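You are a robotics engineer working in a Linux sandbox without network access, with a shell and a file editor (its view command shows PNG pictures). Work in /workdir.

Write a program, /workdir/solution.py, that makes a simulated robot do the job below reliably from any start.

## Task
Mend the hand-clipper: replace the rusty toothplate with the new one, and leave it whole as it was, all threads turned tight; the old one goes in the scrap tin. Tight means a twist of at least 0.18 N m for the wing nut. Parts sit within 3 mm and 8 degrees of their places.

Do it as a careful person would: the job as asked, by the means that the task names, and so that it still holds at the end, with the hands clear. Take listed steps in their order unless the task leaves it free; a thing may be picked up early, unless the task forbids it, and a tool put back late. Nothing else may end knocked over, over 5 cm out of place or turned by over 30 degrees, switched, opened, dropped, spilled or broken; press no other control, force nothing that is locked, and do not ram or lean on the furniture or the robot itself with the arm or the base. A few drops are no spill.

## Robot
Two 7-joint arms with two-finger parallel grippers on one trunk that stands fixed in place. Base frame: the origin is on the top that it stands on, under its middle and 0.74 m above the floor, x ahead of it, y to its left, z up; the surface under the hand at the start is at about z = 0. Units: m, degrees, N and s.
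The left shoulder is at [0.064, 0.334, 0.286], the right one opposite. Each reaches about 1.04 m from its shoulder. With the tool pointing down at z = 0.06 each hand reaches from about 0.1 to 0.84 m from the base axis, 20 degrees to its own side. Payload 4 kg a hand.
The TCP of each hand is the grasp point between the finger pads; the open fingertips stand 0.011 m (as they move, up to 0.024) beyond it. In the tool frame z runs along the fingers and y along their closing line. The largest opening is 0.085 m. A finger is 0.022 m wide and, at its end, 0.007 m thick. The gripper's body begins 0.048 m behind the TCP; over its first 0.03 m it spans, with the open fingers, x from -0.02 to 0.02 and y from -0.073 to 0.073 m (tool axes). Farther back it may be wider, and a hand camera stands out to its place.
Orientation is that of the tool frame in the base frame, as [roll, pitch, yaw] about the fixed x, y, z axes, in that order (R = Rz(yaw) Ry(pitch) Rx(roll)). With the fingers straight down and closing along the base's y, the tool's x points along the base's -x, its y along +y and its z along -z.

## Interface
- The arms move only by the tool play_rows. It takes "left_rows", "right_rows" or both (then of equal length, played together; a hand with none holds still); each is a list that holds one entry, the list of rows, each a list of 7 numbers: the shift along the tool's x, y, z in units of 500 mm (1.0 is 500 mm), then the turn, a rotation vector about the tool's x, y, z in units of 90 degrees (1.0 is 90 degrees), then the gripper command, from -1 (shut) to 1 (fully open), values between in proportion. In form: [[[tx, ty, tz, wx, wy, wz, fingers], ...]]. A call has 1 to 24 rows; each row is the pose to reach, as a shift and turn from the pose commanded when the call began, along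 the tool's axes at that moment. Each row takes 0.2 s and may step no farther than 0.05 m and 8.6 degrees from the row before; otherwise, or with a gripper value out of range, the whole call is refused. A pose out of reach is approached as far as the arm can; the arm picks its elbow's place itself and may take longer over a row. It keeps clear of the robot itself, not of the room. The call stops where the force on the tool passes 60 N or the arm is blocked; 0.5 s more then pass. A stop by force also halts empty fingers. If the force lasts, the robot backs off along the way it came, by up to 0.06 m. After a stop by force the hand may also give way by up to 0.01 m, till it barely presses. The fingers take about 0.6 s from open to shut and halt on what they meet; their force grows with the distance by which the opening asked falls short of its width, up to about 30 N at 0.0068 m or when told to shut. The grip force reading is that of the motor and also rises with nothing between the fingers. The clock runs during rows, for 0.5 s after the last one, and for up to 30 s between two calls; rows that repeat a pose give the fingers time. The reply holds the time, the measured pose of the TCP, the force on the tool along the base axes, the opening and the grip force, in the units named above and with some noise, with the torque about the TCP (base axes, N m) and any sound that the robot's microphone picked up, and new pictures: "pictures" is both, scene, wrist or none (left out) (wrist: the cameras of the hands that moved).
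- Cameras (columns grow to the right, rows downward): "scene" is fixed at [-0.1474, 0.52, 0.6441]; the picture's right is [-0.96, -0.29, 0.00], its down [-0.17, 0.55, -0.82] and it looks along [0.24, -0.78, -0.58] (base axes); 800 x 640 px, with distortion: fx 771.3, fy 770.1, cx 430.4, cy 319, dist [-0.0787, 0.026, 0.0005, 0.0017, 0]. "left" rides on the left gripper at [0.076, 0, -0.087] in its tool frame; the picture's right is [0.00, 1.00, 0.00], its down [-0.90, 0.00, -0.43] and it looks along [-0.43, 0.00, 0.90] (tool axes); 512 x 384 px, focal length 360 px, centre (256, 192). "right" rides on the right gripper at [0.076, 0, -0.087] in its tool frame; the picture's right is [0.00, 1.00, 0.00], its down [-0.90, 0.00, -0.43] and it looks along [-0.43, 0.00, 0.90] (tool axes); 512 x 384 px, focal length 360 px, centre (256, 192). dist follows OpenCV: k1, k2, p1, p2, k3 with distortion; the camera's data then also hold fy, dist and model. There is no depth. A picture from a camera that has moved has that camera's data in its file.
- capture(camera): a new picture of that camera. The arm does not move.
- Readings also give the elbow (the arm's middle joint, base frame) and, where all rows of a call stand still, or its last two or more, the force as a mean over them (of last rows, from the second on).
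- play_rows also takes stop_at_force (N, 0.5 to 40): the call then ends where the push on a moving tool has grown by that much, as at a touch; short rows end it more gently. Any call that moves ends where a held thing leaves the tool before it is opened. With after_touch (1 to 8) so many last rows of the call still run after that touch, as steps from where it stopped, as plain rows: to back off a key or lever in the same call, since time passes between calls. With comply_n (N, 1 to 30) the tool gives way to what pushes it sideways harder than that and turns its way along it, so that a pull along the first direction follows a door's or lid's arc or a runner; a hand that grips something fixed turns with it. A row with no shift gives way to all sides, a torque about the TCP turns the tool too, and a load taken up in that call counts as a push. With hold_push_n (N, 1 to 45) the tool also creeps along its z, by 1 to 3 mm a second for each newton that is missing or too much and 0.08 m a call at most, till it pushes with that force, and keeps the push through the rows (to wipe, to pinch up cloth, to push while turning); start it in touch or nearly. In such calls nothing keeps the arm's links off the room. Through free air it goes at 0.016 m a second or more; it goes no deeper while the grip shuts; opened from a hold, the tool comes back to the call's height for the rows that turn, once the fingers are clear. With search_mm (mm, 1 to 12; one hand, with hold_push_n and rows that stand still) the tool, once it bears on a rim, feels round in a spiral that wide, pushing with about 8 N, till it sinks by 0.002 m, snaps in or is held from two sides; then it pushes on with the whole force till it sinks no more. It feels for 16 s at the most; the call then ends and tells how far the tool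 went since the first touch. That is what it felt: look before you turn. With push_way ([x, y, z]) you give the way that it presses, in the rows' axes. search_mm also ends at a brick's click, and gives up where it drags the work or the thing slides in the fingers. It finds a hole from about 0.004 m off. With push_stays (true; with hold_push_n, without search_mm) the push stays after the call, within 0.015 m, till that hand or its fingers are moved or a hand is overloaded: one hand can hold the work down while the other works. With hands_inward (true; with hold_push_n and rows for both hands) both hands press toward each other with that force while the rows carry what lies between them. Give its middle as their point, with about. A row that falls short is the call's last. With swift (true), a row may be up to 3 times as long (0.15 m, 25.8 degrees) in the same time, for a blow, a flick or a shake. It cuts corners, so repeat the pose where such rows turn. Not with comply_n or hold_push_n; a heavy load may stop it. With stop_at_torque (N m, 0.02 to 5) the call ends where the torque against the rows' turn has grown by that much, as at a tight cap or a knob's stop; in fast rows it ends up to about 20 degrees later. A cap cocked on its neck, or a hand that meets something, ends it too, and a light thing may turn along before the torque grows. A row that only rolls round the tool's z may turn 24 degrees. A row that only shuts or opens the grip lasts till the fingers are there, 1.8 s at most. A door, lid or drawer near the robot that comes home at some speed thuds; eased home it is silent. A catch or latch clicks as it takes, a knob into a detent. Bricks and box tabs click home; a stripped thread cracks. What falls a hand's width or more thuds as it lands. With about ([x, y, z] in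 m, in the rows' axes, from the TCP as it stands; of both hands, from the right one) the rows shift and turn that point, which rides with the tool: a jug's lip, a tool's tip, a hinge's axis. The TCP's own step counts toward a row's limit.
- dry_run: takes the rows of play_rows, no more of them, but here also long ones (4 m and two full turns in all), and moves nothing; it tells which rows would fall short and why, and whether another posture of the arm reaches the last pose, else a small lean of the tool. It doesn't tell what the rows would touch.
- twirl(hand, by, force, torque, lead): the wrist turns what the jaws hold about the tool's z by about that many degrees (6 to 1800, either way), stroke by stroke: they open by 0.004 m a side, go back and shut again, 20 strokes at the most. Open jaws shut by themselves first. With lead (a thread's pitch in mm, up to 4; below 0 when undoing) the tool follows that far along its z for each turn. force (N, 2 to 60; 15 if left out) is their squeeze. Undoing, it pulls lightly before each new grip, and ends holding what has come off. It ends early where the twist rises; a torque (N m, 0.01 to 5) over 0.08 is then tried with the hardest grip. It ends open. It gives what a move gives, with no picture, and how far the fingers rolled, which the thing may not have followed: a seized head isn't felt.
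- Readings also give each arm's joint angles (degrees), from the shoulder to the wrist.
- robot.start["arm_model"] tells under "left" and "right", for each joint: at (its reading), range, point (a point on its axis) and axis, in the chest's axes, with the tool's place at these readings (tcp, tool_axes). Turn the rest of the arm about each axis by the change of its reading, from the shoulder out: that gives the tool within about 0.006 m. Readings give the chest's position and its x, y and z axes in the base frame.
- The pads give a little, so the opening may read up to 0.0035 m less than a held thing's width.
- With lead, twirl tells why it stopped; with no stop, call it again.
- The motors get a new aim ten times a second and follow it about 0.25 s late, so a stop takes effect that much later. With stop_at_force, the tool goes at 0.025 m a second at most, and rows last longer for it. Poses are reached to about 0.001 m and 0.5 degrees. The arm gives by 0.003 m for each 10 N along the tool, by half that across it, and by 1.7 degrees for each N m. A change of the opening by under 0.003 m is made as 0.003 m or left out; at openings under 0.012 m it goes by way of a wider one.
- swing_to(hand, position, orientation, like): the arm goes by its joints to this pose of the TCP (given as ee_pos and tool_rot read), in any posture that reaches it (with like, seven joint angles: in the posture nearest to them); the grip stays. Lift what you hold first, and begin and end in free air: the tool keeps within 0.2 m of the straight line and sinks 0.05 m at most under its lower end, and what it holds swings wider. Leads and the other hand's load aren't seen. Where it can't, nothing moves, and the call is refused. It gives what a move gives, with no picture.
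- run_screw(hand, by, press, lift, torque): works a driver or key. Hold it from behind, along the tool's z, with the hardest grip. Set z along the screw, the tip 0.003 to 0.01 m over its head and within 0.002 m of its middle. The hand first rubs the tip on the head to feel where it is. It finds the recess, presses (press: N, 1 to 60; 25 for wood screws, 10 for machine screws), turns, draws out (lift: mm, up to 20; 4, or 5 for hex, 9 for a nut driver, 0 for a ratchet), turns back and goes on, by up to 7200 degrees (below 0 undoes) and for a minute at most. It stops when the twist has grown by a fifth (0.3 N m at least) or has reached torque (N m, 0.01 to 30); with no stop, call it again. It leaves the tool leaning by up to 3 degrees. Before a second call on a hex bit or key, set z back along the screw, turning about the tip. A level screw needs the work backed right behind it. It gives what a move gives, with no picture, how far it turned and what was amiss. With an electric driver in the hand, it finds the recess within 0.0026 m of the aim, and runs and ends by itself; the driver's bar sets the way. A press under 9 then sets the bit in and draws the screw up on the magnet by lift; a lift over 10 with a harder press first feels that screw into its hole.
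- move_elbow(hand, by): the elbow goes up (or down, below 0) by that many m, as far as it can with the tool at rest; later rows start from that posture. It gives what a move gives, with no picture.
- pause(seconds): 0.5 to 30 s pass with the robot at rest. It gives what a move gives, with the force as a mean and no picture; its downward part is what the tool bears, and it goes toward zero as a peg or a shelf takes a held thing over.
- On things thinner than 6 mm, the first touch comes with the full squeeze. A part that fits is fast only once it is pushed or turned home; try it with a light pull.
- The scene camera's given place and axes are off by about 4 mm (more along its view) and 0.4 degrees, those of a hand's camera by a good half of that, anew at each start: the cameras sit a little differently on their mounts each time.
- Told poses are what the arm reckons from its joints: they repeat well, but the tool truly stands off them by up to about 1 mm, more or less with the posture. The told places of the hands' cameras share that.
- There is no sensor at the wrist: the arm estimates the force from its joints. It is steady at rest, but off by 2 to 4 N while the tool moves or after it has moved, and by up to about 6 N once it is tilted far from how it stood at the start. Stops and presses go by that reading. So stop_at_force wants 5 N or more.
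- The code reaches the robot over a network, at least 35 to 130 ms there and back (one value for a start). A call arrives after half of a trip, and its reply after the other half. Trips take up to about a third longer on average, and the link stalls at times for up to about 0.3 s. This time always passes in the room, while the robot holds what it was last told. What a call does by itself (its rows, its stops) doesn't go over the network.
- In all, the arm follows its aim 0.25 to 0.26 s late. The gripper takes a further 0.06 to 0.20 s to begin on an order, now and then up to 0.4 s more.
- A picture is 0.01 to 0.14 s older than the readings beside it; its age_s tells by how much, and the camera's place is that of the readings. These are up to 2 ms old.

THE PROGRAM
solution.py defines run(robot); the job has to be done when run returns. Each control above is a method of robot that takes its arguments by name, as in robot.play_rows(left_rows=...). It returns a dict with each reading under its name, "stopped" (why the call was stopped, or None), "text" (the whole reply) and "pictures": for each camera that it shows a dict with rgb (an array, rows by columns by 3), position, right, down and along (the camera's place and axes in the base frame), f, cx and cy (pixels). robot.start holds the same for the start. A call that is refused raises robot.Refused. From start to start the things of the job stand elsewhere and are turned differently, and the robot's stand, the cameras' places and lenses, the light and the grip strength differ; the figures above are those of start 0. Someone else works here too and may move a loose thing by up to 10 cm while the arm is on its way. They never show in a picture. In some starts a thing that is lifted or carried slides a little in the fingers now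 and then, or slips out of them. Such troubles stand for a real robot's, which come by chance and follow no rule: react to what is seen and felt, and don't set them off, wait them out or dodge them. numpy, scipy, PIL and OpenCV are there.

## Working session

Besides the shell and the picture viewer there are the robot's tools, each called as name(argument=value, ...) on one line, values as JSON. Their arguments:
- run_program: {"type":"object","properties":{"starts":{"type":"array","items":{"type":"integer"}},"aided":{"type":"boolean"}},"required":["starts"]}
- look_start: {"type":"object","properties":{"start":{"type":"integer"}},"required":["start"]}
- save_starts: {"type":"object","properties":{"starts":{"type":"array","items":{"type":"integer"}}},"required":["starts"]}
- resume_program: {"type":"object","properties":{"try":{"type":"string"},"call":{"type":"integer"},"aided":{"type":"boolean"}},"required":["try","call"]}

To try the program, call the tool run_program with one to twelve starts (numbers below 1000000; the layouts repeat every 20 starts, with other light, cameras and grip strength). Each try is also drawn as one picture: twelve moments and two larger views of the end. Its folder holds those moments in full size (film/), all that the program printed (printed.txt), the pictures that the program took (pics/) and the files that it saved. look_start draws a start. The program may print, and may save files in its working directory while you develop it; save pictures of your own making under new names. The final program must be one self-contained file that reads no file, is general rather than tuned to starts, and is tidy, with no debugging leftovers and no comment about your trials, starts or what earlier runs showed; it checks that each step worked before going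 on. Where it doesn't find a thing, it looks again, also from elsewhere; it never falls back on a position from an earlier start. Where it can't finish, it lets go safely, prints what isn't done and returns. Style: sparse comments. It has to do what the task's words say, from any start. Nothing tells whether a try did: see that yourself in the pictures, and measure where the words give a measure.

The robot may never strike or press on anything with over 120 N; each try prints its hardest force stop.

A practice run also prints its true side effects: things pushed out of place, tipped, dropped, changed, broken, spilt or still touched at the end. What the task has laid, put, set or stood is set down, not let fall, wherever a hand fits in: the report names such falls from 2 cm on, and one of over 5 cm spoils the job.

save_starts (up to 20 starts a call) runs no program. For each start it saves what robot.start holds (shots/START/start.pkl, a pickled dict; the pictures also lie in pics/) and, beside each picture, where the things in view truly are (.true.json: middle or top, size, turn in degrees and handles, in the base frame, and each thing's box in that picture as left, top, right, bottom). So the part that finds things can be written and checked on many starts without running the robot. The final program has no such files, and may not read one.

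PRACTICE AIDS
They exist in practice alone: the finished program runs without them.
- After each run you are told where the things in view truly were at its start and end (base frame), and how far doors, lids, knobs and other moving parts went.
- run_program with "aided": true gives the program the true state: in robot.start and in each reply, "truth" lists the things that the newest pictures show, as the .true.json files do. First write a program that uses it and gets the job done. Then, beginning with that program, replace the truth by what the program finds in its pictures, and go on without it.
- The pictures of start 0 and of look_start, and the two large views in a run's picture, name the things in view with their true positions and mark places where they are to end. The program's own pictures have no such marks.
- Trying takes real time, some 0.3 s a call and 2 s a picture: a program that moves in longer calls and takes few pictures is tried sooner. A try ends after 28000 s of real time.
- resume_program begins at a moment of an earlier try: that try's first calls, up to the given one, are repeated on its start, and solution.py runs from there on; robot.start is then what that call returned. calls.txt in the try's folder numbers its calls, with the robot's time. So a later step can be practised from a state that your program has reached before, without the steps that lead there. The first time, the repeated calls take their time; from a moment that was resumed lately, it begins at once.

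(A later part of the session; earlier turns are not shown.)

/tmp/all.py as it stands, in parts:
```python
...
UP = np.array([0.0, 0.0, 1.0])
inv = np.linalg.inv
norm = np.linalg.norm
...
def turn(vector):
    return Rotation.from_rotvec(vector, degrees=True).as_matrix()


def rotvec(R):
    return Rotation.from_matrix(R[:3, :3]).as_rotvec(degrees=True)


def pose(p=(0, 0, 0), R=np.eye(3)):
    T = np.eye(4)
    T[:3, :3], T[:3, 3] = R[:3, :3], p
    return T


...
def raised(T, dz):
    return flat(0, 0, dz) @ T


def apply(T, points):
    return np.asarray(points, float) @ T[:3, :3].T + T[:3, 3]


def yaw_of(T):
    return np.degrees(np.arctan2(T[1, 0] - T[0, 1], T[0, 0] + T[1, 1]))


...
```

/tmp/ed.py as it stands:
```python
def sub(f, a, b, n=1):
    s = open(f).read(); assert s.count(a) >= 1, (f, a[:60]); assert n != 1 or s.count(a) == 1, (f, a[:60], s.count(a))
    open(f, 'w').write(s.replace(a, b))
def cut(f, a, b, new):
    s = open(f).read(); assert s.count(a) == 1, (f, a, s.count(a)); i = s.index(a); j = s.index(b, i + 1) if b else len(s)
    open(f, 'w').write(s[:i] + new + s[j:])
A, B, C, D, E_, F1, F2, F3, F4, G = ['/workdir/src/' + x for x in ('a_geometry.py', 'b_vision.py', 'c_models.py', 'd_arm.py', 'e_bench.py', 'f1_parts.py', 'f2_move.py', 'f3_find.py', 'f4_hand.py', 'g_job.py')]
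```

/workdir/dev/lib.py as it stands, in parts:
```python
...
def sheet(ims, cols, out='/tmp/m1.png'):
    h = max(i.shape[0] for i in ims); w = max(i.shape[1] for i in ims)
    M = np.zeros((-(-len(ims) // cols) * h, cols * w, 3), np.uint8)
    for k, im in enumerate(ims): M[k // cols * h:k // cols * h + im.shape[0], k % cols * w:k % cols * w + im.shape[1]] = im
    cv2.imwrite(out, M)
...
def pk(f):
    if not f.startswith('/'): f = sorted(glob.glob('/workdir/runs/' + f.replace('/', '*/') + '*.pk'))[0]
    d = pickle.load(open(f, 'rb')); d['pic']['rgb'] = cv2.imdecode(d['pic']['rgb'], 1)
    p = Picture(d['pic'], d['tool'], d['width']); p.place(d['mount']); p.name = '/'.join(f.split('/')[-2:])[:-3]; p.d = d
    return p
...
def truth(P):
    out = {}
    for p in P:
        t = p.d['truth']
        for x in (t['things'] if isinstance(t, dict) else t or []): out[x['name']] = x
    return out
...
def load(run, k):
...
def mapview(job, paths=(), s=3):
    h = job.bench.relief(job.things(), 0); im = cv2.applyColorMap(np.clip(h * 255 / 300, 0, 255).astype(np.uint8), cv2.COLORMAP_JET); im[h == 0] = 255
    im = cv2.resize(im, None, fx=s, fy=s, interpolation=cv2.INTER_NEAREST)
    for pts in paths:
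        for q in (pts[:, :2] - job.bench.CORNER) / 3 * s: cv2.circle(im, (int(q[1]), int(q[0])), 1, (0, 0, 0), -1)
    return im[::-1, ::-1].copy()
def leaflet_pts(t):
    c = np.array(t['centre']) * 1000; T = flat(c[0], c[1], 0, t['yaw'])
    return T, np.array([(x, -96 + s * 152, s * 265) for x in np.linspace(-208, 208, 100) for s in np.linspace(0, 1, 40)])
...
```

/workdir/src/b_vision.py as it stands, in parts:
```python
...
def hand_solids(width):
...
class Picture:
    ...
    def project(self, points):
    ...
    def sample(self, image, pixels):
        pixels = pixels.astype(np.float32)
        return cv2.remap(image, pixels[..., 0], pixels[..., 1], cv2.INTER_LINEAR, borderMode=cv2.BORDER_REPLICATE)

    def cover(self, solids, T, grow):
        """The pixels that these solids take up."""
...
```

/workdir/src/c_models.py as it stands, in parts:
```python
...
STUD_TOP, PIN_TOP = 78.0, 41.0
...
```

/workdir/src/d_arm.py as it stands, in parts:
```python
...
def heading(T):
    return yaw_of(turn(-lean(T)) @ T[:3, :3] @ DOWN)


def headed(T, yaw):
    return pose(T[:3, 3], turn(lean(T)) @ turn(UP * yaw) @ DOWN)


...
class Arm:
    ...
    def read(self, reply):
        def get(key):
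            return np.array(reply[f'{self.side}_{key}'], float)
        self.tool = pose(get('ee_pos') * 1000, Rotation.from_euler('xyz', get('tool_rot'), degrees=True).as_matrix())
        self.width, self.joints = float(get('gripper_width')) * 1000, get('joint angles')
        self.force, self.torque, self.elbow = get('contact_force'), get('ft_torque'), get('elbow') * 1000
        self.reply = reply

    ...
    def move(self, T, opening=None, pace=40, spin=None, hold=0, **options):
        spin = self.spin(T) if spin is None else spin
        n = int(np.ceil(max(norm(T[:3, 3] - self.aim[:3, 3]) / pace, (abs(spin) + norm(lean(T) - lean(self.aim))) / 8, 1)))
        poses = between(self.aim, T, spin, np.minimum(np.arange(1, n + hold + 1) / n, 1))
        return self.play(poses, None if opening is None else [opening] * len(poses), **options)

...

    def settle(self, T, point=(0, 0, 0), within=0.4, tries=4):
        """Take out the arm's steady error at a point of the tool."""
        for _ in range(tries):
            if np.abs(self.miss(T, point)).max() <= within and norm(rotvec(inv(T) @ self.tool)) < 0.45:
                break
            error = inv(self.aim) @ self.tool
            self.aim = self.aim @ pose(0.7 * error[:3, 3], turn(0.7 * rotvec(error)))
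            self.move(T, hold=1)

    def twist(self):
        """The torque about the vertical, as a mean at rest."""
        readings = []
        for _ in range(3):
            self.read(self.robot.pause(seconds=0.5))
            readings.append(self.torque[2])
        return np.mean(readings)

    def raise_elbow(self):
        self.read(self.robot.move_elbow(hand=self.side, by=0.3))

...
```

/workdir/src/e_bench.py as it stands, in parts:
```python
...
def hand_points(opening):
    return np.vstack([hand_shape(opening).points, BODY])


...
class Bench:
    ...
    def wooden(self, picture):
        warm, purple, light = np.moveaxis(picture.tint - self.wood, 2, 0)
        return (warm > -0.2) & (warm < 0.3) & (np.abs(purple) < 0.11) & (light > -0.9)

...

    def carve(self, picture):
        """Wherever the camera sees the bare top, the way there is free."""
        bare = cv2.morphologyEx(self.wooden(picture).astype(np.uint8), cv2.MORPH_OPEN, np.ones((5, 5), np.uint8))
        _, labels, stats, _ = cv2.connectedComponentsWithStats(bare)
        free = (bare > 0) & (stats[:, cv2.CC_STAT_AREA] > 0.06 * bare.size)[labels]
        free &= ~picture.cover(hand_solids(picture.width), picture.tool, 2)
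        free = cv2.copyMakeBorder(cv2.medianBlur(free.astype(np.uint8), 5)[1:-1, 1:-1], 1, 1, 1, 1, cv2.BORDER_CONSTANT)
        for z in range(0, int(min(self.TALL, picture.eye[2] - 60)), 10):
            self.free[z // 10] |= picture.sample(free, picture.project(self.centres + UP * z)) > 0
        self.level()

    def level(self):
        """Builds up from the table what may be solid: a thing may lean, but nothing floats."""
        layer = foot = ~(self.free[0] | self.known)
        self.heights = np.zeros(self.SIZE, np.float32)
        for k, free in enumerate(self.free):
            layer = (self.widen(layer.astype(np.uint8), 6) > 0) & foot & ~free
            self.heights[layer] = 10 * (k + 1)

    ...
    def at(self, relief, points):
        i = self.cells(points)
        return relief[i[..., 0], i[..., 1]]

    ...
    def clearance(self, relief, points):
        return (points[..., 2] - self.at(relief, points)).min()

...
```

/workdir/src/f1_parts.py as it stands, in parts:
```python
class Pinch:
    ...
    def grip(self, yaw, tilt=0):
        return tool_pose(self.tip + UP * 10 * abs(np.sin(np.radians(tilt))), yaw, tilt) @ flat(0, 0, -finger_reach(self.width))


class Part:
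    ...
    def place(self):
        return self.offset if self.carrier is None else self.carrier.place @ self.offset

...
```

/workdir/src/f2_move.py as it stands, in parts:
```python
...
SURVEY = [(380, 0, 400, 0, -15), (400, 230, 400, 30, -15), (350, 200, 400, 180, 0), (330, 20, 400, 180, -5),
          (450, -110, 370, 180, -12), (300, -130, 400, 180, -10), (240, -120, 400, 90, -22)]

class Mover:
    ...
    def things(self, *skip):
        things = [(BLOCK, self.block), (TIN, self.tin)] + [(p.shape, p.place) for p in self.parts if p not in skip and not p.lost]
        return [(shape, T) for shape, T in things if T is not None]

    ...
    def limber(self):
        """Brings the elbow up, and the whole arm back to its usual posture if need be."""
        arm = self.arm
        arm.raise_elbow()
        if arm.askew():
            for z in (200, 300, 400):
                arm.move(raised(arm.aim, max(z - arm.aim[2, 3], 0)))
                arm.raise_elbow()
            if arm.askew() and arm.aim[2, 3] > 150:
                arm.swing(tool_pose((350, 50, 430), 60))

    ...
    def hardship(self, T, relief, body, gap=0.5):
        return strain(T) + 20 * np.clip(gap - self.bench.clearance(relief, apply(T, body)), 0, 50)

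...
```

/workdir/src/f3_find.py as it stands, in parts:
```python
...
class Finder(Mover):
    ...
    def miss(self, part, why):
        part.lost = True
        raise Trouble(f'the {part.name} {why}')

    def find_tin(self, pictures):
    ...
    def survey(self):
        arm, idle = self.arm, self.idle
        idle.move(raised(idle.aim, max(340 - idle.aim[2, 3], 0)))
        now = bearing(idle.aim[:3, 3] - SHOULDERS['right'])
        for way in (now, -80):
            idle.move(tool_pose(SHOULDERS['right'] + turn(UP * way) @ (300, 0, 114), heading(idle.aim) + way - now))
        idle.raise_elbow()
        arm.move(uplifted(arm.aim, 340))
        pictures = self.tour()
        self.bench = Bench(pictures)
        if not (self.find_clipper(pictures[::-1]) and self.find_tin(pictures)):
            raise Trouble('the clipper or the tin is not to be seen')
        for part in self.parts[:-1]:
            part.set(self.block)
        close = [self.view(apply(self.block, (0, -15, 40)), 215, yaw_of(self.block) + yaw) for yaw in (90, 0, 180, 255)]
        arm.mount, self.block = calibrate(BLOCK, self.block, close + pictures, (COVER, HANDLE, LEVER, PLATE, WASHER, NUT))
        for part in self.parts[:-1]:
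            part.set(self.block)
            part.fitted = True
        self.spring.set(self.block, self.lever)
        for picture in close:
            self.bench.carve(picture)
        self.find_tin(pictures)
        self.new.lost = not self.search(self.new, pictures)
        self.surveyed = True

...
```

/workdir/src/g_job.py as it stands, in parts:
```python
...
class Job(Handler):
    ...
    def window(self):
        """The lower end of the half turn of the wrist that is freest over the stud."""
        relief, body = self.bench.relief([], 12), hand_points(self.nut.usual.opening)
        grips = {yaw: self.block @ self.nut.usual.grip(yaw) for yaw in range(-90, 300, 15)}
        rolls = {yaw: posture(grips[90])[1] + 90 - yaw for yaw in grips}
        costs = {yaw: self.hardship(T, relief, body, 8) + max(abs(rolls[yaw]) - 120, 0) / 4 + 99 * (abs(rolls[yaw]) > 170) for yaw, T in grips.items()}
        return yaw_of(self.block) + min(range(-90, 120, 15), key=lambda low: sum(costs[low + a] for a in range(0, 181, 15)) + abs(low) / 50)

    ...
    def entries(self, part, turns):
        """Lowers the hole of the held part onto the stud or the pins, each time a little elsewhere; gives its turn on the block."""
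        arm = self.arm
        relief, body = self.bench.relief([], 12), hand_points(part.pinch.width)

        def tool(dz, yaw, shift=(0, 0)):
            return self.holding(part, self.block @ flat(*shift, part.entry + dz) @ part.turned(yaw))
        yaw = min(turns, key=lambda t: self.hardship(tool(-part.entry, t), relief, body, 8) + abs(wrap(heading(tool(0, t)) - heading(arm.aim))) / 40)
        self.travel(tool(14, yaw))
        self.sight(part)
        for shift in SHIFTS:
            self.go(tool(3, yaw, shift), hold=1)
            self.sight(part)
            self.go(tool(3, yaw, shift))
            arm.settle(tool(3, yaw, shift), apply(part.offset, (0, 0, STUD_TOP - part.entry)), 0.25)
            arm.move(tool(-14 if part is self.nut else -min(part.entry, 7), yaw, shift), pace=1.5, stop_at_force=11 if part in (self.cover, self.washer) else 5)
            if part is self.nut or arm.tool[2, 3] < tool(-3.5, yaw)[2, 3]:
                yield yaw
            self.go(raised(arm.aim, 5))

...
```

```bash
cd /workdir && cp -r src /tmp/src_032 && cat > /tmp/e.py <<'E'
exec(open('/tmp/ed.py').read())
cut(E_, "    def carve(self, picture):", "    def level(self):", '''    def carve(self, picture, low=()):
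        """Wherever the camera sees the bare top, the way there is free; so is the air over low solids that stand clear of all else."""
        bare = cv2.morphologyEx(self.wooden(picture).astype(np.uint8), cv2.MORPH_OPEN, np.ones((5, 5), np.uint8))
        _, labels, stats, _ = cv2.connectedComponentsWithStats(bare)
        hand, wide_hand = (picture.cover(hand_solids(picture.width), picture.tool, grow) for grow in (2, 8))
        top = (bare > 0) & (stats[:, cv2.CC_STAT_AREA] > 0.06 * bare.size)[labels] & ~hand
        near, labels = picture.cover(low, np.eye(4), 8), cv2.connectedComponents((~top & ~wide_hand).astype(np.uint8))[1]
        alone = (np.bincount(labels.ravel(), near.ravel()) > 0.9 * np.bincount(labels.ravel()))[labels] & near & ~wide_hand
        masks = [cv2.copyMakeBorder(cv2.medianBlur(m.astype(np.uint8), 5)[1:-1, 1:-1], 1, 1, 1, 1, cv2.BORDER_CONSTANT) for m in (top, top | alone)]
        for z in range(0, int(min(self.TALL, picture.eye[2] - 60)), 10):
            self.free[z // 10] |= picture.sample(masks[z >= 90], picture.project(self.centres + UP * z)) > 0
        self.level()

''')
sub(F3, '''        for picture in close:
            self.bench.carve(picture)
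        self.find_tin(pictures)
''', '''        self.find_tin(pictures)
        for picture in close + pictures:
            self.bench.carve(picture, [apply(T, solid) for shape, T in self.things(self.new) for solid in shape.solids])
''')
cut(G, "        costs = {yaw: self.hardship(T, relief, body, 8)", "        return yaw_of(self.block) + min(", '''        costs = {yaw: self.hardship(T, relief, body, 8) + max(abs(rolls[yaw]) - 120, 0) / 4 + 1e5 * (abs(rolls[yaw]) > 160) for yaw, T in grips.items()}
''')
sub(G, '''            arm.settle(tool(3, yaw, shift), apply(part.offset, (0, 0, STUD_TOP - part.entry)), 0.25)
            arm.move(tool(-14 if part is self.nut else -min(part.entry, 7), yaw, shift), pace=1.5, stop_at_force=11 if part in (self.cover, self.washer) else 5)
            if part is self.nut or arm.tool[2, 3] < tool(-3.5, yaw)[2, 3]:
                yield yaw
''', '''            if arm.settle(tool(3, yaw, shift), apply(part.offset, (0, 0, STUD_TOP - part.entry)), 0.25):
                arm.move(tool(-14 if part is self.nut else -min(part.entry, 7), yaw, shift), pace=1.5, stop_at_force=11 if part in (self.cover, self.washer) else 5)
                if part is self.nut or arm.tool[2, 3] < tool(-3.5, yaw)[2, 3]:
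                    yield yaw
''')
cut(D, "    def settle(self, T", "    def twist(self):", '''    def settle(self, T, point=(0, 0, 0), within=0.4, tries=4):
        """Takes out the arm's steady error at a point of the tool. Fails where something holds the tool off."""
        for _ in range(tries):
            error = inv(self.aim) @ self.tool
            if norm(error[:3, 3]) > 2.4:
                return False
            if np.abs(self.miss(T, point)).max() <= within and norm(rotvec(inv(T) @ self.tool)) < 0.45:
                break
            self.aim = self.aim @ pose(0.7 * error[:3, 3], turn(0.7 * rotvec(error)))
            self.move(T, hold=1)
        return True

''')
sub(F2, '''            for z in (200, 300, 400):
                arm.move(raised(arm.aim, max(z - arm.aim[2, 3], 0)))
                arm.raise_elbow()
''', '''            for z in (200, 300, 400):
                if arm.move(raised(arm.aim, max(z - arm.aim[2, 3], 0))) and abs(arm.joints[6]) > 170:
                    arm.move(headed(arm.aim, heading(arm.aim) + 60 * np.sign(arm.joints[6])), stop_at_force=10)
                arm.raise_elbow()
''')
E
python /tmp/e.py
cat > /tmp/w3.py <<'E'
exec(open('/workdir/dev/lib.py').read())
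ims=[]
for r in sys.argv[1:]:
    job = load(r, 1); self = job
    P = [pk(f) for f in sorted(glob.glob(f'/workdir/runs/{r}/*.pk'))[:11]]
    for p in P: p.place(job.arm.mount)
    T, pts = leaflet_pts(truth(P)['clipper leaflet']); X = apply(T, pts); X = X[(X[:,1]>-550)]
    before = job.bench.clearance(job.bench.relief([],3), X*(1,1,1)); h0 = job.bench.heights.copy()
    under0 = (X[:,2] - job.bench.at(job.bench.relief([],3), X)).max()
    t0=time.time()
    for picture in P: self.bench.carve(picture, [apply(T, solid) for shape, T in self.things(self.new) for solid in shape.solids])
    under = (X[:,2] - job.bench.at(job.bench.relief([],3), X)).max()
    relief, body = self.bench.relief([], 12), hand_points(self.nut.usual.opening)
    grips = {yaw: self.block @ self.nut.usual.grip(yaw) for yaw in range(-90, 300, 15)}
    print(r, job.block[:2,3].round(), round(yaw_of(job.block)), 'window %.0f' % job.window(), 'leaflet above map by %.0f -> %.0f' % (under0, under), 'min clr', min(round(job.bench.clearance(relief, apply(T, body))) for T in grips.values()), 'cpu %.1f' % (time.time()-t0))
    if len(ims)<4: ims.append(mapview(job, s=2))
sheet(ims,2)
E
python /tmp/w3.py 032_start57 032_start55 032_start42 032_start54 032_start52 032_start53 032_start38  032_start49 030_start61 030_start46 030_start47 030_start48 030_start51 029_start44 021_start30 021_start39 020_start20 019_start16 021_start23
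```

```text
032_start57 [ 240. -165.] 0 window -45 leaflet above map by 265 -> 265 min clr -133 cpu 2.4
032_start55 [ 240. -215.] 0 window -45 leaflet above map by 0 -> 0 min clr -133 cpu 1.8
032_start42 [140. -64.] 0 window -0 leaflet above map by -5 -> -5 min clr 47 cpu 1.8
032_start54 [ 290. -165.] 0 window -0 leaflet above map by 34 -> 34 min clr 57 cpu 1.7
032_start52 [ 290. -215.] 0 window 0 leaflet above map by 5 -> 5 min clr 75 cpu 1.8
032_start53 [ 291. -164.] 0 window -0 leaflet above map by 0 -> 0 min clr 75 cpu 1.9
032_start38 [ 239. -115.] 0 window -0 leaflet above map by 7 -> 7 min clr 75 cpu 2.3
032_start49 [251. -53.] 45 window 45 leaflet above map by 0 -> 0 min clr 75 cpu 1.9
030_start61 [ 290. -165.] 0 window 0 leaflet above map by 0 -> 0 min clr 75 cpu 2.1
030_start46 [ 291. -115.] 0 window -0 leaflet above map by 0 -> 0 min clr 75 cpu 2.0
030_start47 [ 290. -115.] 0 window -0 leaflet above map by 0 -> 0 min clr 75 cpu 1.8
030_start48 [ 240. -115.] 0 window -0 leaflet above map by 0 -> 0 min clr 75 cpu 1.8
030_start51 [ 240. -215.] 0 window -0 leaflet above map by 95 -> 95 min clr 75 cpu 2.0
029_start44 [ 240. -115.] 0 window -0 leaflet above map by 0 -> 0 min clr 75 cpu 1.7
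021_start30 [140. -15.] 0 window 30 leaflet above map by -9 -> 0 min clr -143 cpu 1.6
021_start39 [ 140. -114.] 0 window 0 leaflet above map by 0 -> 0 min clr 55 cpu 1.9
020_start20 [ 191. -165.] 0 window -0 leaflet above map by 0 -> 0 min clr 75 cpu 2.0Traceback (most recent call last):
  File "/tmp/w3.py", line 4, in <module>
    job = load(r, 1); self = job
  File "<string>", line 69, in load
  File "<string>", line 3, in _load
KeyError: 'known'
```

View /tmp/m1.png

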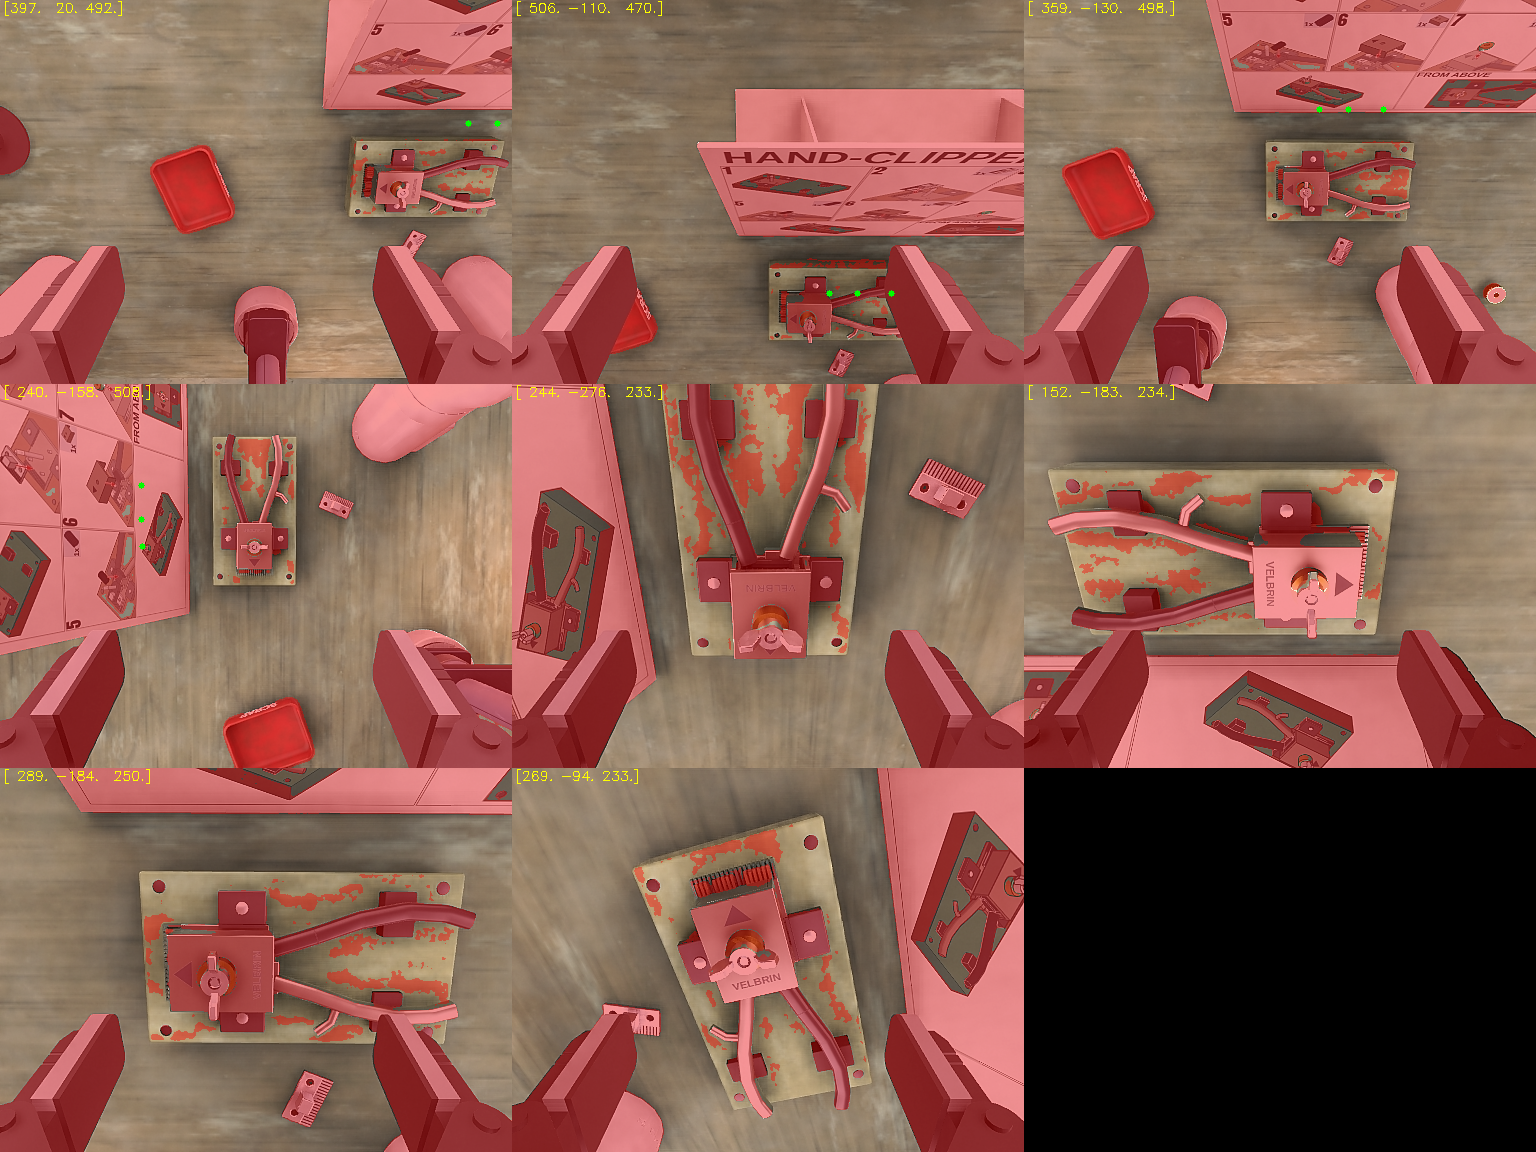

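```bash
cd /workdir && cat > /tmp/w3.py <<'E'
exec(open('/workdir/dev/lib.py').read())
ims=[]
for r in sys.argv[1:]:
    job = load(r, 1); self = job
    P = [pk(f) for f in sorted(glob.glob(f'/workdir/runs/{r}/*.pk'))[:11]]
    for p in P: p.place(job.arm.mount)
    T, pts = leaflet_pts(truth(P)['clipper leaflet']); X = apply(T, pts); X = X[(X[:,1]>-550)]
    for picture in P: self.bench.carve(picture, [apply(T, solid) for shape, T in self.things(self.new) for solid in shape.solids])
    under = (X[:,2] - job.bench.at(job.bench.relief([],3), X))
    u12 = (X[:,2] - job.bench.at(job.bench.relief([],12), X))
    relief, body = self.bench.relief([], 12), hand_points(self.nut.usual.opening)
    grips = {yaw: self.block @ self.nut.usual.grip(yaw) for yaw in range(-90, 300, 15)}
    print(r, job.block[:2,3].round(), round(yaw_of(job.block)), 'window %.0f' % job.window(), 'leaflet above map by %.0f, %.0f' % (under.max(), u12.max()), 'min clr', min(round(job.bench.clearance(relief, apply(T, body))) for T in grips.values()))
    if len(ims)<4: ims.append(mapview(job, [X[under>10]], s=2))
sheet(ims,2)
E
python /tmp/w3.py 032_start57 032_start55 030_start51 021_start30 032_start54
```

```text
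032_start57 [ 240. -165.] 0 window -45 leaflet above map by 265, -30 min clr -133
032_start55 [ 240. -215.] 0 window -45 leaflet above map by 0, -30 min clr -133
030_start51 [ 240. -215.] 0 window -0 leaflet above map by 95, -35 min clr 75
021_start30 [140. -15.] 0 window 30 leaflet above map by 0, -30 min clr -143
032_start54 [ 290. -165.] 0 window -0 leaflet above map by 34, -35 min clr 57
```

View /tmp/m1.png

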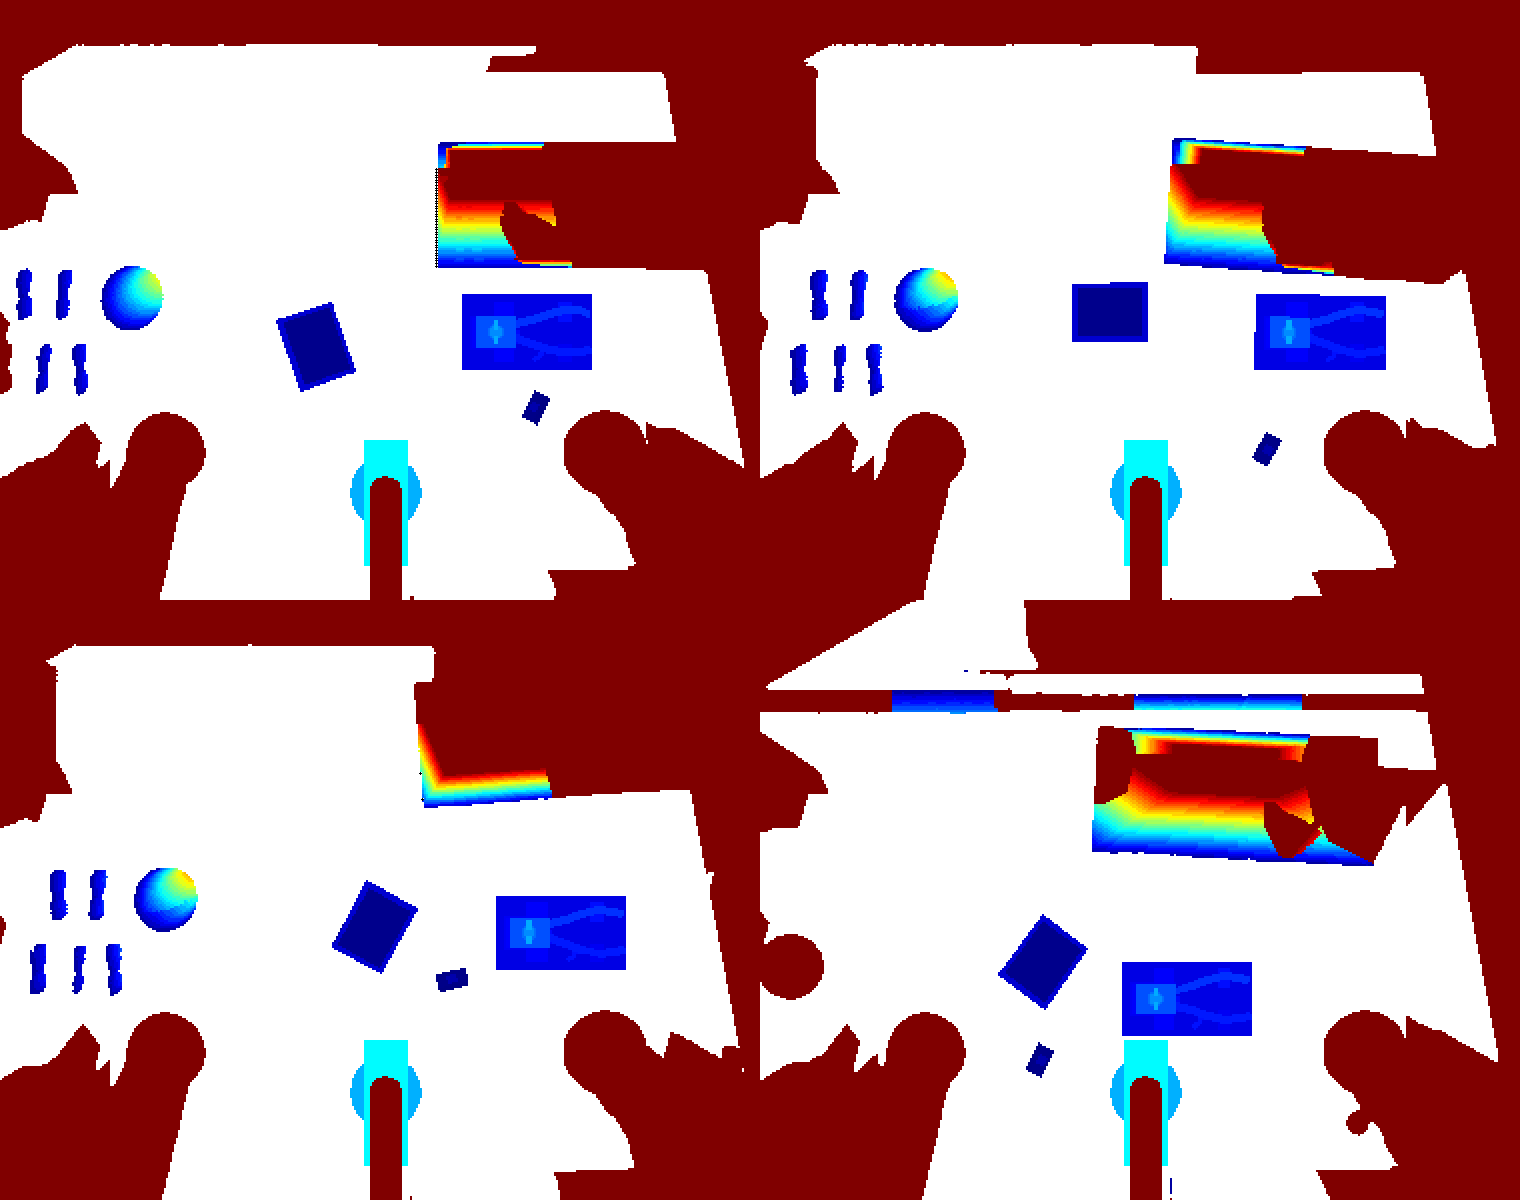

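```bash
cd /workdir && cat > /tmp/e.py <<'E'
exec(open('/tmp/ed.py').read())
sub(F2, "(450, -110, 370, 180, -12), (300, -130, 400, 180, -10)", "(450, -110, 370, 180, -12), (365, -180, 370, 180, -12), (300, -130, 400, 180, -10)")
E
python /tmp/e.py; sed -i 's/\[:11\]\]/[:12]]/' dev/dry.py; dev/build.sh; cat dev/sum.sh
```

```text
#!/bin/bash
for r in /workdir/runs/$1*; do echo "== $(basename $r): $(grep -c '^[0-9]' $r/log.txt) steps, last: $(grep '^[0-9]' $r/log.txt | tail -1)"
grep -h "TROUBLE\|SLID\|ODD\|truth\|discern\|askew True\|Traceback\|Error\|short\|blocked\|choose_grip" $r/log.txt | cut -c1-${W:-200}
echo "   press: $(awk '/^[0-9]/{printf " |"} / press /{printf " %s", $NF}' $r/log.txt | sed 's/\( |\)\+/ |/g')"
echo "   twist: $(grep ' twist ' $r/log.txt | awk '{printf " %s", $2}')"
done
```

run_program(starts=[77,75,70,63,79,60,76,65], aided=true)

```text
start 77: the program ran to its end; ended at 753 s after 464 calls; force stops 0; side effects: none; picture: runs/034_start77/film.png
truly, at the start (base frame, m): new toothplate middle [0.127, -0.225, 0.007], turned 157.0 degrees; thumb handle middle [0.222, -0.229, 0.044], turned 0.0 degrees; finger lever middle [0.253, -0.224, 0.047], turned 0.0 degrees; head cover middle [0.24, -0.166, 0.051], turned 0.0 degrees; brass washer middle [0.24, -0.165, 0.066], turned 0.0 degrees; wing nut middle [0.24, -0.165, 0.079], turned 0.0 degrees; rusty toothplate middle [0.24, -0.143, 0.042], turned 0.0 degrees; clipper leaflet middle [0.429, -0.283, 0.133], turned -90.0 degrees
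truly, at the end (base frame, m): new toothplate middle [0.24, -0.143, 0.042], turned 0.0 degrees; thumb handle middle [0.222, -0.23, 0.044], turned 0.0 degrees; finger lever middle [0.252, -0.224, 0.047], turned -1.0 degrees; head cover middle [0.24, -0.166, 0.051], turned 0.0 degrees; brass washer middle [0.24, -0.166, 0.065], turned 10.0 degrees; wing nut middle [0.24, -0.165, 0.079], turned 93.0 degrees; rusty toothplate middle [0.22, 0.104, 0.011], turned 0.0 degrees; scrap tin top [0.22, 0.104, 0.004], turned 20.0 degrees; clipper leaflet middle [0.429, -0.283, 0.133], turned -90.0 degrees; scrap tin middle [0.22, 0.104, 0.012], turned 20.0 degrees
The clipper is mended.
steps 28

start 75: the program ran to its end; ended at 742 s after 454 calls; force stops 0; side effects: none; picture: runs/034_start75/film.png
truly, at the start (base frame, m): new toothplate middle [0.065, -0.181, 0.007], turned -29.0 degrees; thumb handle middle [0.222, -0.279, 0.044], turned 0.0 degrees; finger lever middle [0.253, -0.274, 0.047], turned 0.0 degrees; head cover middle [0.24, -0.216, 0.051], turned 0.0 degrees; brass washer middle [0.24, -0.215, 0.066], turned 0.0 degrees; wing nut middle [0.24, -0.215, 0.079], turned 0.0 degrees; rusty toothplate middle [0.24, -0.193, 0.042], turned 0.0 degrees; scrap tin top [0.27, 0.055, 0.004], turned -90.0 degrees; clipper leaflet middle [0.421, -0.243, 0.133], turned -94.0 degrees; scrap tin middle [0.27, 0.055, 0.012], turned -90.0 degrees
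truly, at the end (base frame, m): new toothplate middle [0.239, -0.193, 0.042], turned 0.0 degrees; thumb handle middle [0.222, -0.28, 0.044], turned 0.0 degrees; finger lever middle [0.252, -0.275, 0.047], turned 0.0 degrees; coil spring middle [0.24, -0.238, 0.05], turned 0.0 degrees; head cover middle [0.24, -0.216, 0.051], turned 0.0 degrees; brass washer middle [0.24, -0.216, 0.065], turned 8.0 degrees; wing nut middle [0.24, -0.215, 0.079], turned 42.0 degrees; rusty toothplate middle [0.269, 0.054, 0.011], turned 0.0 degrees; scrap tin top [0.27, 0.055, 0.004], turned -90.0 degrees; clipper leaflet middle [0.421, -0.243, 0.133], turned -94.0 degrees; scrap tin middle [0.27, 0.055, 0.012], turned -90.0 degrees
The clipper is mended.
steps 28

start 70: the program ran to its end; ended at 704 s after 460 calls; force stops 0; side effects: none; picture: runs/034_start70/film.png
truly, at the start (base frame, m): new toothplate middle [0.049, 0.158, 0.007], turned -25.0 degrees; thumb handle middle [0.122, -0.079, 0.044], turned 0.0 degrees; finger lever middle [0.153, -0.074, 0.047], turned 0.0 degrees; head cover middle [0.14, -0.016, 0.051], turned 0.0 degrees; brass washer middle [0.14, -0.015, 0.066], turned 0.0 degrees; wing nut middle [0.14, -0.015, 0.079], turned 0.0 degrees; rusty toothplate middle [0.14, 0.007, 0.042], turned 0.0 degrees; scrap tin top [0.198, 0.152, 0.004], turned -37.0 degrees; clipper leaflet middle [0.445, -0.133, 0.133], turned -93.0 degrees
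truly, at the end (base frame, m): new toothplate middle [0.14, 0.007, 0.042], turned -1.0 degrees; thumb handle middle [0.122, -0.08, 0.044], turned 0.0 degrees; finger lever middle [0.153, -0.073, 0.047], turned 0.0 degrees; head cover middle [0.14, -0.016, 0.051], turned 0.0 degrees; brass washer middle [0.141, -0.015, 0.065], turned -6.0 degrees; wing nut middle [0.14, -0.015, 0.079], turned -64.0 degrees; rusty toothplate middle [0.198, 0.153, 0.011], turned 0.0 degrees; scrap tin top [0.198, 0.152, 0.004], turned -37.0 degrees; scrap tin middle [0.198, 0.152, 0.012], turned -37.0 degrees; clipper leaflet middle [0.445, -0.133, 0.133], turned -93.0 degrees; brass thumb nut middle [-0.04, -0.315, 0.007], turned -89.0 degrees
The clipper is mended.
steps 30

start 63: the program ran to its end; ended at 1055 s after 630 calls; force stops 0; side effects: none; picture: runs/034_start63/film.png
truly, at the start (base frame, m): new toothplate middle [0.363, -0.113, 0.007], turned -128.0 degrees; thumb handle middle [0.272, -0.279, 0.044], turned 0.0 degrees; finger lever middle [0.303, -0.274, 0.047], turned 0.0 degrees; head cover middle [0.29, -0.216, 0.051], turned 0.0 degrees; brass washer middle [0.29, -0.215, 0.066], turned 0.0 degrees; wing nut middle [0.29, -0.215, 0.079], turned 0.0 degrees; rusty toothplate middle [0.29, -0.193, 0.042], turned 0.0 degrees; scrap tin top [0.279, 0.019, 0.004], turned 121.0 degrees; clipper leaflet middle [0.591, -0.24, 0.133], turned -94.0 degrees; scrap tin middle [0.279, 0.019, 0.012], turned 121.0 degrees
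truly, at the end (base frame, m): new toothplate middle [0.29, -0.193, 0.042], turned 0.0 degrees; thumb handle middle [0.272, -0.28, 0.044], turned 0.0 degrees; finger lever middle [0.302, -0.274, 0.047], turned 0.0 degrees; head cover middle [0.29, -0.217, 0.051], turned 0.0 degrees; brass washer middle [0.29, -0.216, 0.065], turned 7.0 degrees; wing nut middle [0.29, -0.215, 0.079], turned 101.0 degrees; rusty toothplate middle [0.279, 0.019, 0.011], turned -4.0 degrees; scrap tin top [0.279, 0.019, 0.004], turned 121.0 degrees; clipper leaflet middle [0.591, -0.24, 0.133], turned -94.0 degrees; scrap tin middle [0.279, 0.019, 0.012], turned 121.0 degrees; brass thumb nut middle [0.11, -0.515, 0.007], turned -89.0 degrees
   SLIP at [277.4  16.6 124.3] t 337.4
put the rusty toothplate in the tin: it slipped out of the fingers
put on the finger lever: the finger lever does not go home
   SLIP at [ 150.3 -143.6   34.3] t 704.6
lay the finger lever aside: it slipped out of the fingers
   SLIP at [ 403.4 -209.5  121. ] t 799.4
put on the head cover: it slipped out of the fingers
The clipper is mended.
steps 38

start 79: the program ran to its end; ended at 777 s after 491 calls; force stops 0; side effects: none; picture: runs/034_start79/film.png
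truly, at the start (base frame, m): new toothplate middle [0.129, -0.015, 0.007], turned 58.0 degrees; thumb handle middle [0.122, -0.179, 0.044], turned 0.0 degrees; finger lever middle [0.153, -0.174, 0.047], turned 0.0 degrees; head cover middle [0.14, -0.116, 0.051], turned 0.0 degrees; brass washer middle [0.14, -0.115, 0.066], turned 0.0 degrees; wing nut middle [0.14, -0.115, 0.079], turned 0.0 degrees; rusty toothplate middle [0.14, -0.093, 0.042], turned 0.0 degrees; scrap tin top [0.129, 0.155, 0.004], turned -56.0 degrees; clipper leaflet middle [0.386, -0.095, 0.133], turned -104.0 degrees
truly, at the end (base frame, m): new toothplate middle [0.139, -0.093, 0.042], turned 0.0 degrees; thumb handle middle [0.123, -0.179, 0.044], turned 1.0 degrees; finger lever middle [0.152, -0.174, 0.047], turned 0.0 degrees; head cover middle [0.14, -0.116, 0.051], turned 0.0 degrees; brass washer middle [0.14, -0.116, 0.065], turned 94.0 degrees; wing nut middle [0.14, -0.115, 0.079], turned -112.0 degrees; rusty toothplate middle [0.127, 0.156, 0.011], turned 20.0 degrees; scrap tin top [0.129, 0.155, 0.004], turned -56.0 degrees; clipper leaflet middle [0.386, -0.095, 0.133], turned -104.0 degrees; scrap tin middle [0.129, 0.155, 0.012], turned -56.0 degrees; brass thumb nut middle [-0.04, -0.415, 0.007], turned -89.0 degrees
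The clipper is mended.
steps 30

start 60: the program ran to its end; ended at 425 s after 252 calls; force stops 0; side effects: none; picture: runs/034_start60/film.png
truly, at the start (base frame, m): new toothplate middle [0.013, -0.177, 0.007], turned 26.0 degrees; thumb handle middle [0.172, -0.229, 0.044], turned 0.0 degrees; finger lever middle [0.203, -0.224, 0.047], turned 0.0 degrees; head cover middle [0.19, -0.166, 0.051], turned 0.0 degrees; brass washer middle [0.19, -0.165, 0.066], turned 0.0 degrees; wing nut middle [0.19, -0.165, 0.079], turned 0.0 degrees; rusty toothplate middle [0.19, -0.143, 0.042], turned 0.0 degrees; scrap tin top [0.165, 0.03, 0.004], turned 38.0 degrees; clipper leaflet middle [0.451, -0.205, 0.133], turned -101.0 degrees
truly, at the end (base frame, m): new toothplate middle [0.075, -0.243, 0.007], turned 81.0 degrees; thumb handle middle [0.271, 0.136, 0.008], turned 30.0 degrees; finger lever middle [0.343, 0.088, 0.005], turned -1.0 degrees; coil spring middle [0.331, 0.125, 0.009], turned -1.0 degrees; head cover middle [0.297, -0.008, 0.011], turned 0.0 degrees; brass washer middle [0.272, -0.08, 0.004], turned 0.0 degrees; wing nut middle [0.2, -0.056, 0.01], turned 160.0 degrees; rusty toothplate middle [0.165, 0.029, 0.011], turned 0.0 degrees; scrap tin top [0.165, 0.03, 0.004], turned 38.0 degrees; scrap tin middle [0.165, 0.03, 0.012], turned 38.0 degrees; brass thumb nut middle [0.01, -0.465, 0.007], turned -89.0 degrees; clipper leaflet middle [0.451, -0.205, 0.133], turned -101.0 degrees
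pick up the new toothplate: the new toothplate is not where it was
pick up the new toothplate: the new toothplate lies where the fingers do not get at it
pick up the new toothplate: the new toothplate lies where the fingers do not get at it
pick up the new toothplate: the new toothplate lies where the fingers do not get at it
pick up the new toothplate: the new toothplate lies where the fingers do not get at it
pick up the new toothplate: the new toothplate lies where the fingers do not get at it
stopped at 20

start 76: the program ran to its end; ended at 911 s after 604 calls; force stops 0; side effects: none; picture: runs/034_start76/film.png
truly, at the start (base frame, m): new toothplate middle [0.301, -0.064, 0.007], turned -4.0 degrees; thumb handle middle [0.222, -0.229, 0.044], turned 0.0 degrees; finger lever middle [0.253, -0.224, 0.047], turned 0.0 degrees; head cover middle [0.24, -0.166, 0.051], turned 0.0 degrees; brass washer middle [0.24, -0.165, 0.066], turned 0.0 degrees; wing nut middle [0.24, -0.165, 0.079], turned 0.0 degrees; rusty toothplate middle [0.24, -0.143, 0.042], turned 0.0 degrees; scrap tin top [0.27, 0.105, 0.004], turned -90.0 degrees; clipper leaflet middle [0.546, -0.275, 0.133], turned -90.0 degrees; scrap tin middle [0.27, 0.105, 0.012], turned -90.0 degrees
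truly, at the end (base frame, m): new toothplate middle [0.24, -0.143, 0.042], turned 0.0 degrees; thumb handle middle [0.223, -0.229, 0.044], turned 1.0 degrees; finger lever middle [0.253, -0.224, 0.047], turned 0.0 degrees; head cover middle [0.24, -0.166, 0.051], turned 0.0 degrees; brass washer middle [0.24, -0.165, 0.065], turned 2.0 degrees; wing nut middle [0.24, -0.165, 0.079], turned -97.0 degrees; rusty toothplate middle [0.269, 0.106, 0.011], turned 0.0 degrees; scrap tin top [0.27, 0.105, 0.004], turned -90.0 degrees; clipper leaflet middle [0.546, -0.275, 0.133], turned -90.0 degrees; scrap tin middle [0.27, 0.105, 0.012], turned -90.0 degrees
put on the finger lever: the finger lever does not go home
put on the washer: the washer does not go on
The clipper is mended.
steps 34

start 65: the program ran to its end; ended at 826 s after 506 calls; force stops 0; side effects: none; picture: runs/034_start65/film.png
truly, at the start (base frame, m): new toothplate middle [0.134, -0.136, 0.007], turned -31.0 degrees; thumb handle middle [0.222, -0.229, 0.044], turned 0.0 degrees; finger lever middle [0.253, -0.224, 0.047], turned 0.0 degrees; head cover middle [0.24, -0.166, 0.051], turned 0.0 degrees; brass washer middle [0.24, -0.165, 0.066], turned 0.0 degrees; wing nut middle [0.24, -0.165, 0.079], turned 0.0 degrees; rusty toothplate middle [0.24, -0.143, 0.042], turned 0.0 degrees; scrap tin top [0.221, 0.109, 0.004], turned 144.0 degrees; clipper leaflet middle [0.524, -0.203, 0.133], turned -94.0 degrees
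truly, at the end (base frame, m): new toothplate middle [0.24, -0.143, 0.042], turned 0.0 degrees; thumb handle middle [0.223, -0.229, 0.044], turned 1.0 degrees; finger lever middle [0.253, -0.223, 0.047], turned 0.0 degrees; head cover middle [0.241, -0.166, 0.051], turned 0.0 degrees; brass washer middle [0.241, -0.165, 0.065], turned -15.0 degrees; wing nut middle [0.24, -0.165, 0.079], turned -93.0 degrees; rusty toothplate middle [0.221, 0.109, 0.011], turned 0.0 degrees; scrap tin top [0.221, 0.109, 0.004], turned 143.0 degrees; clipper leaflet middle [0.524, -0.203, 0.133], turned -94.0 degrees; scrap tin middle [0.221, 0.109, 0.012], turned 143.0 degrees; brass thumb nut middle [0.06, -0.465, 0.007], turned -89.0 degrees
The clipper is mended.
steps 28
```

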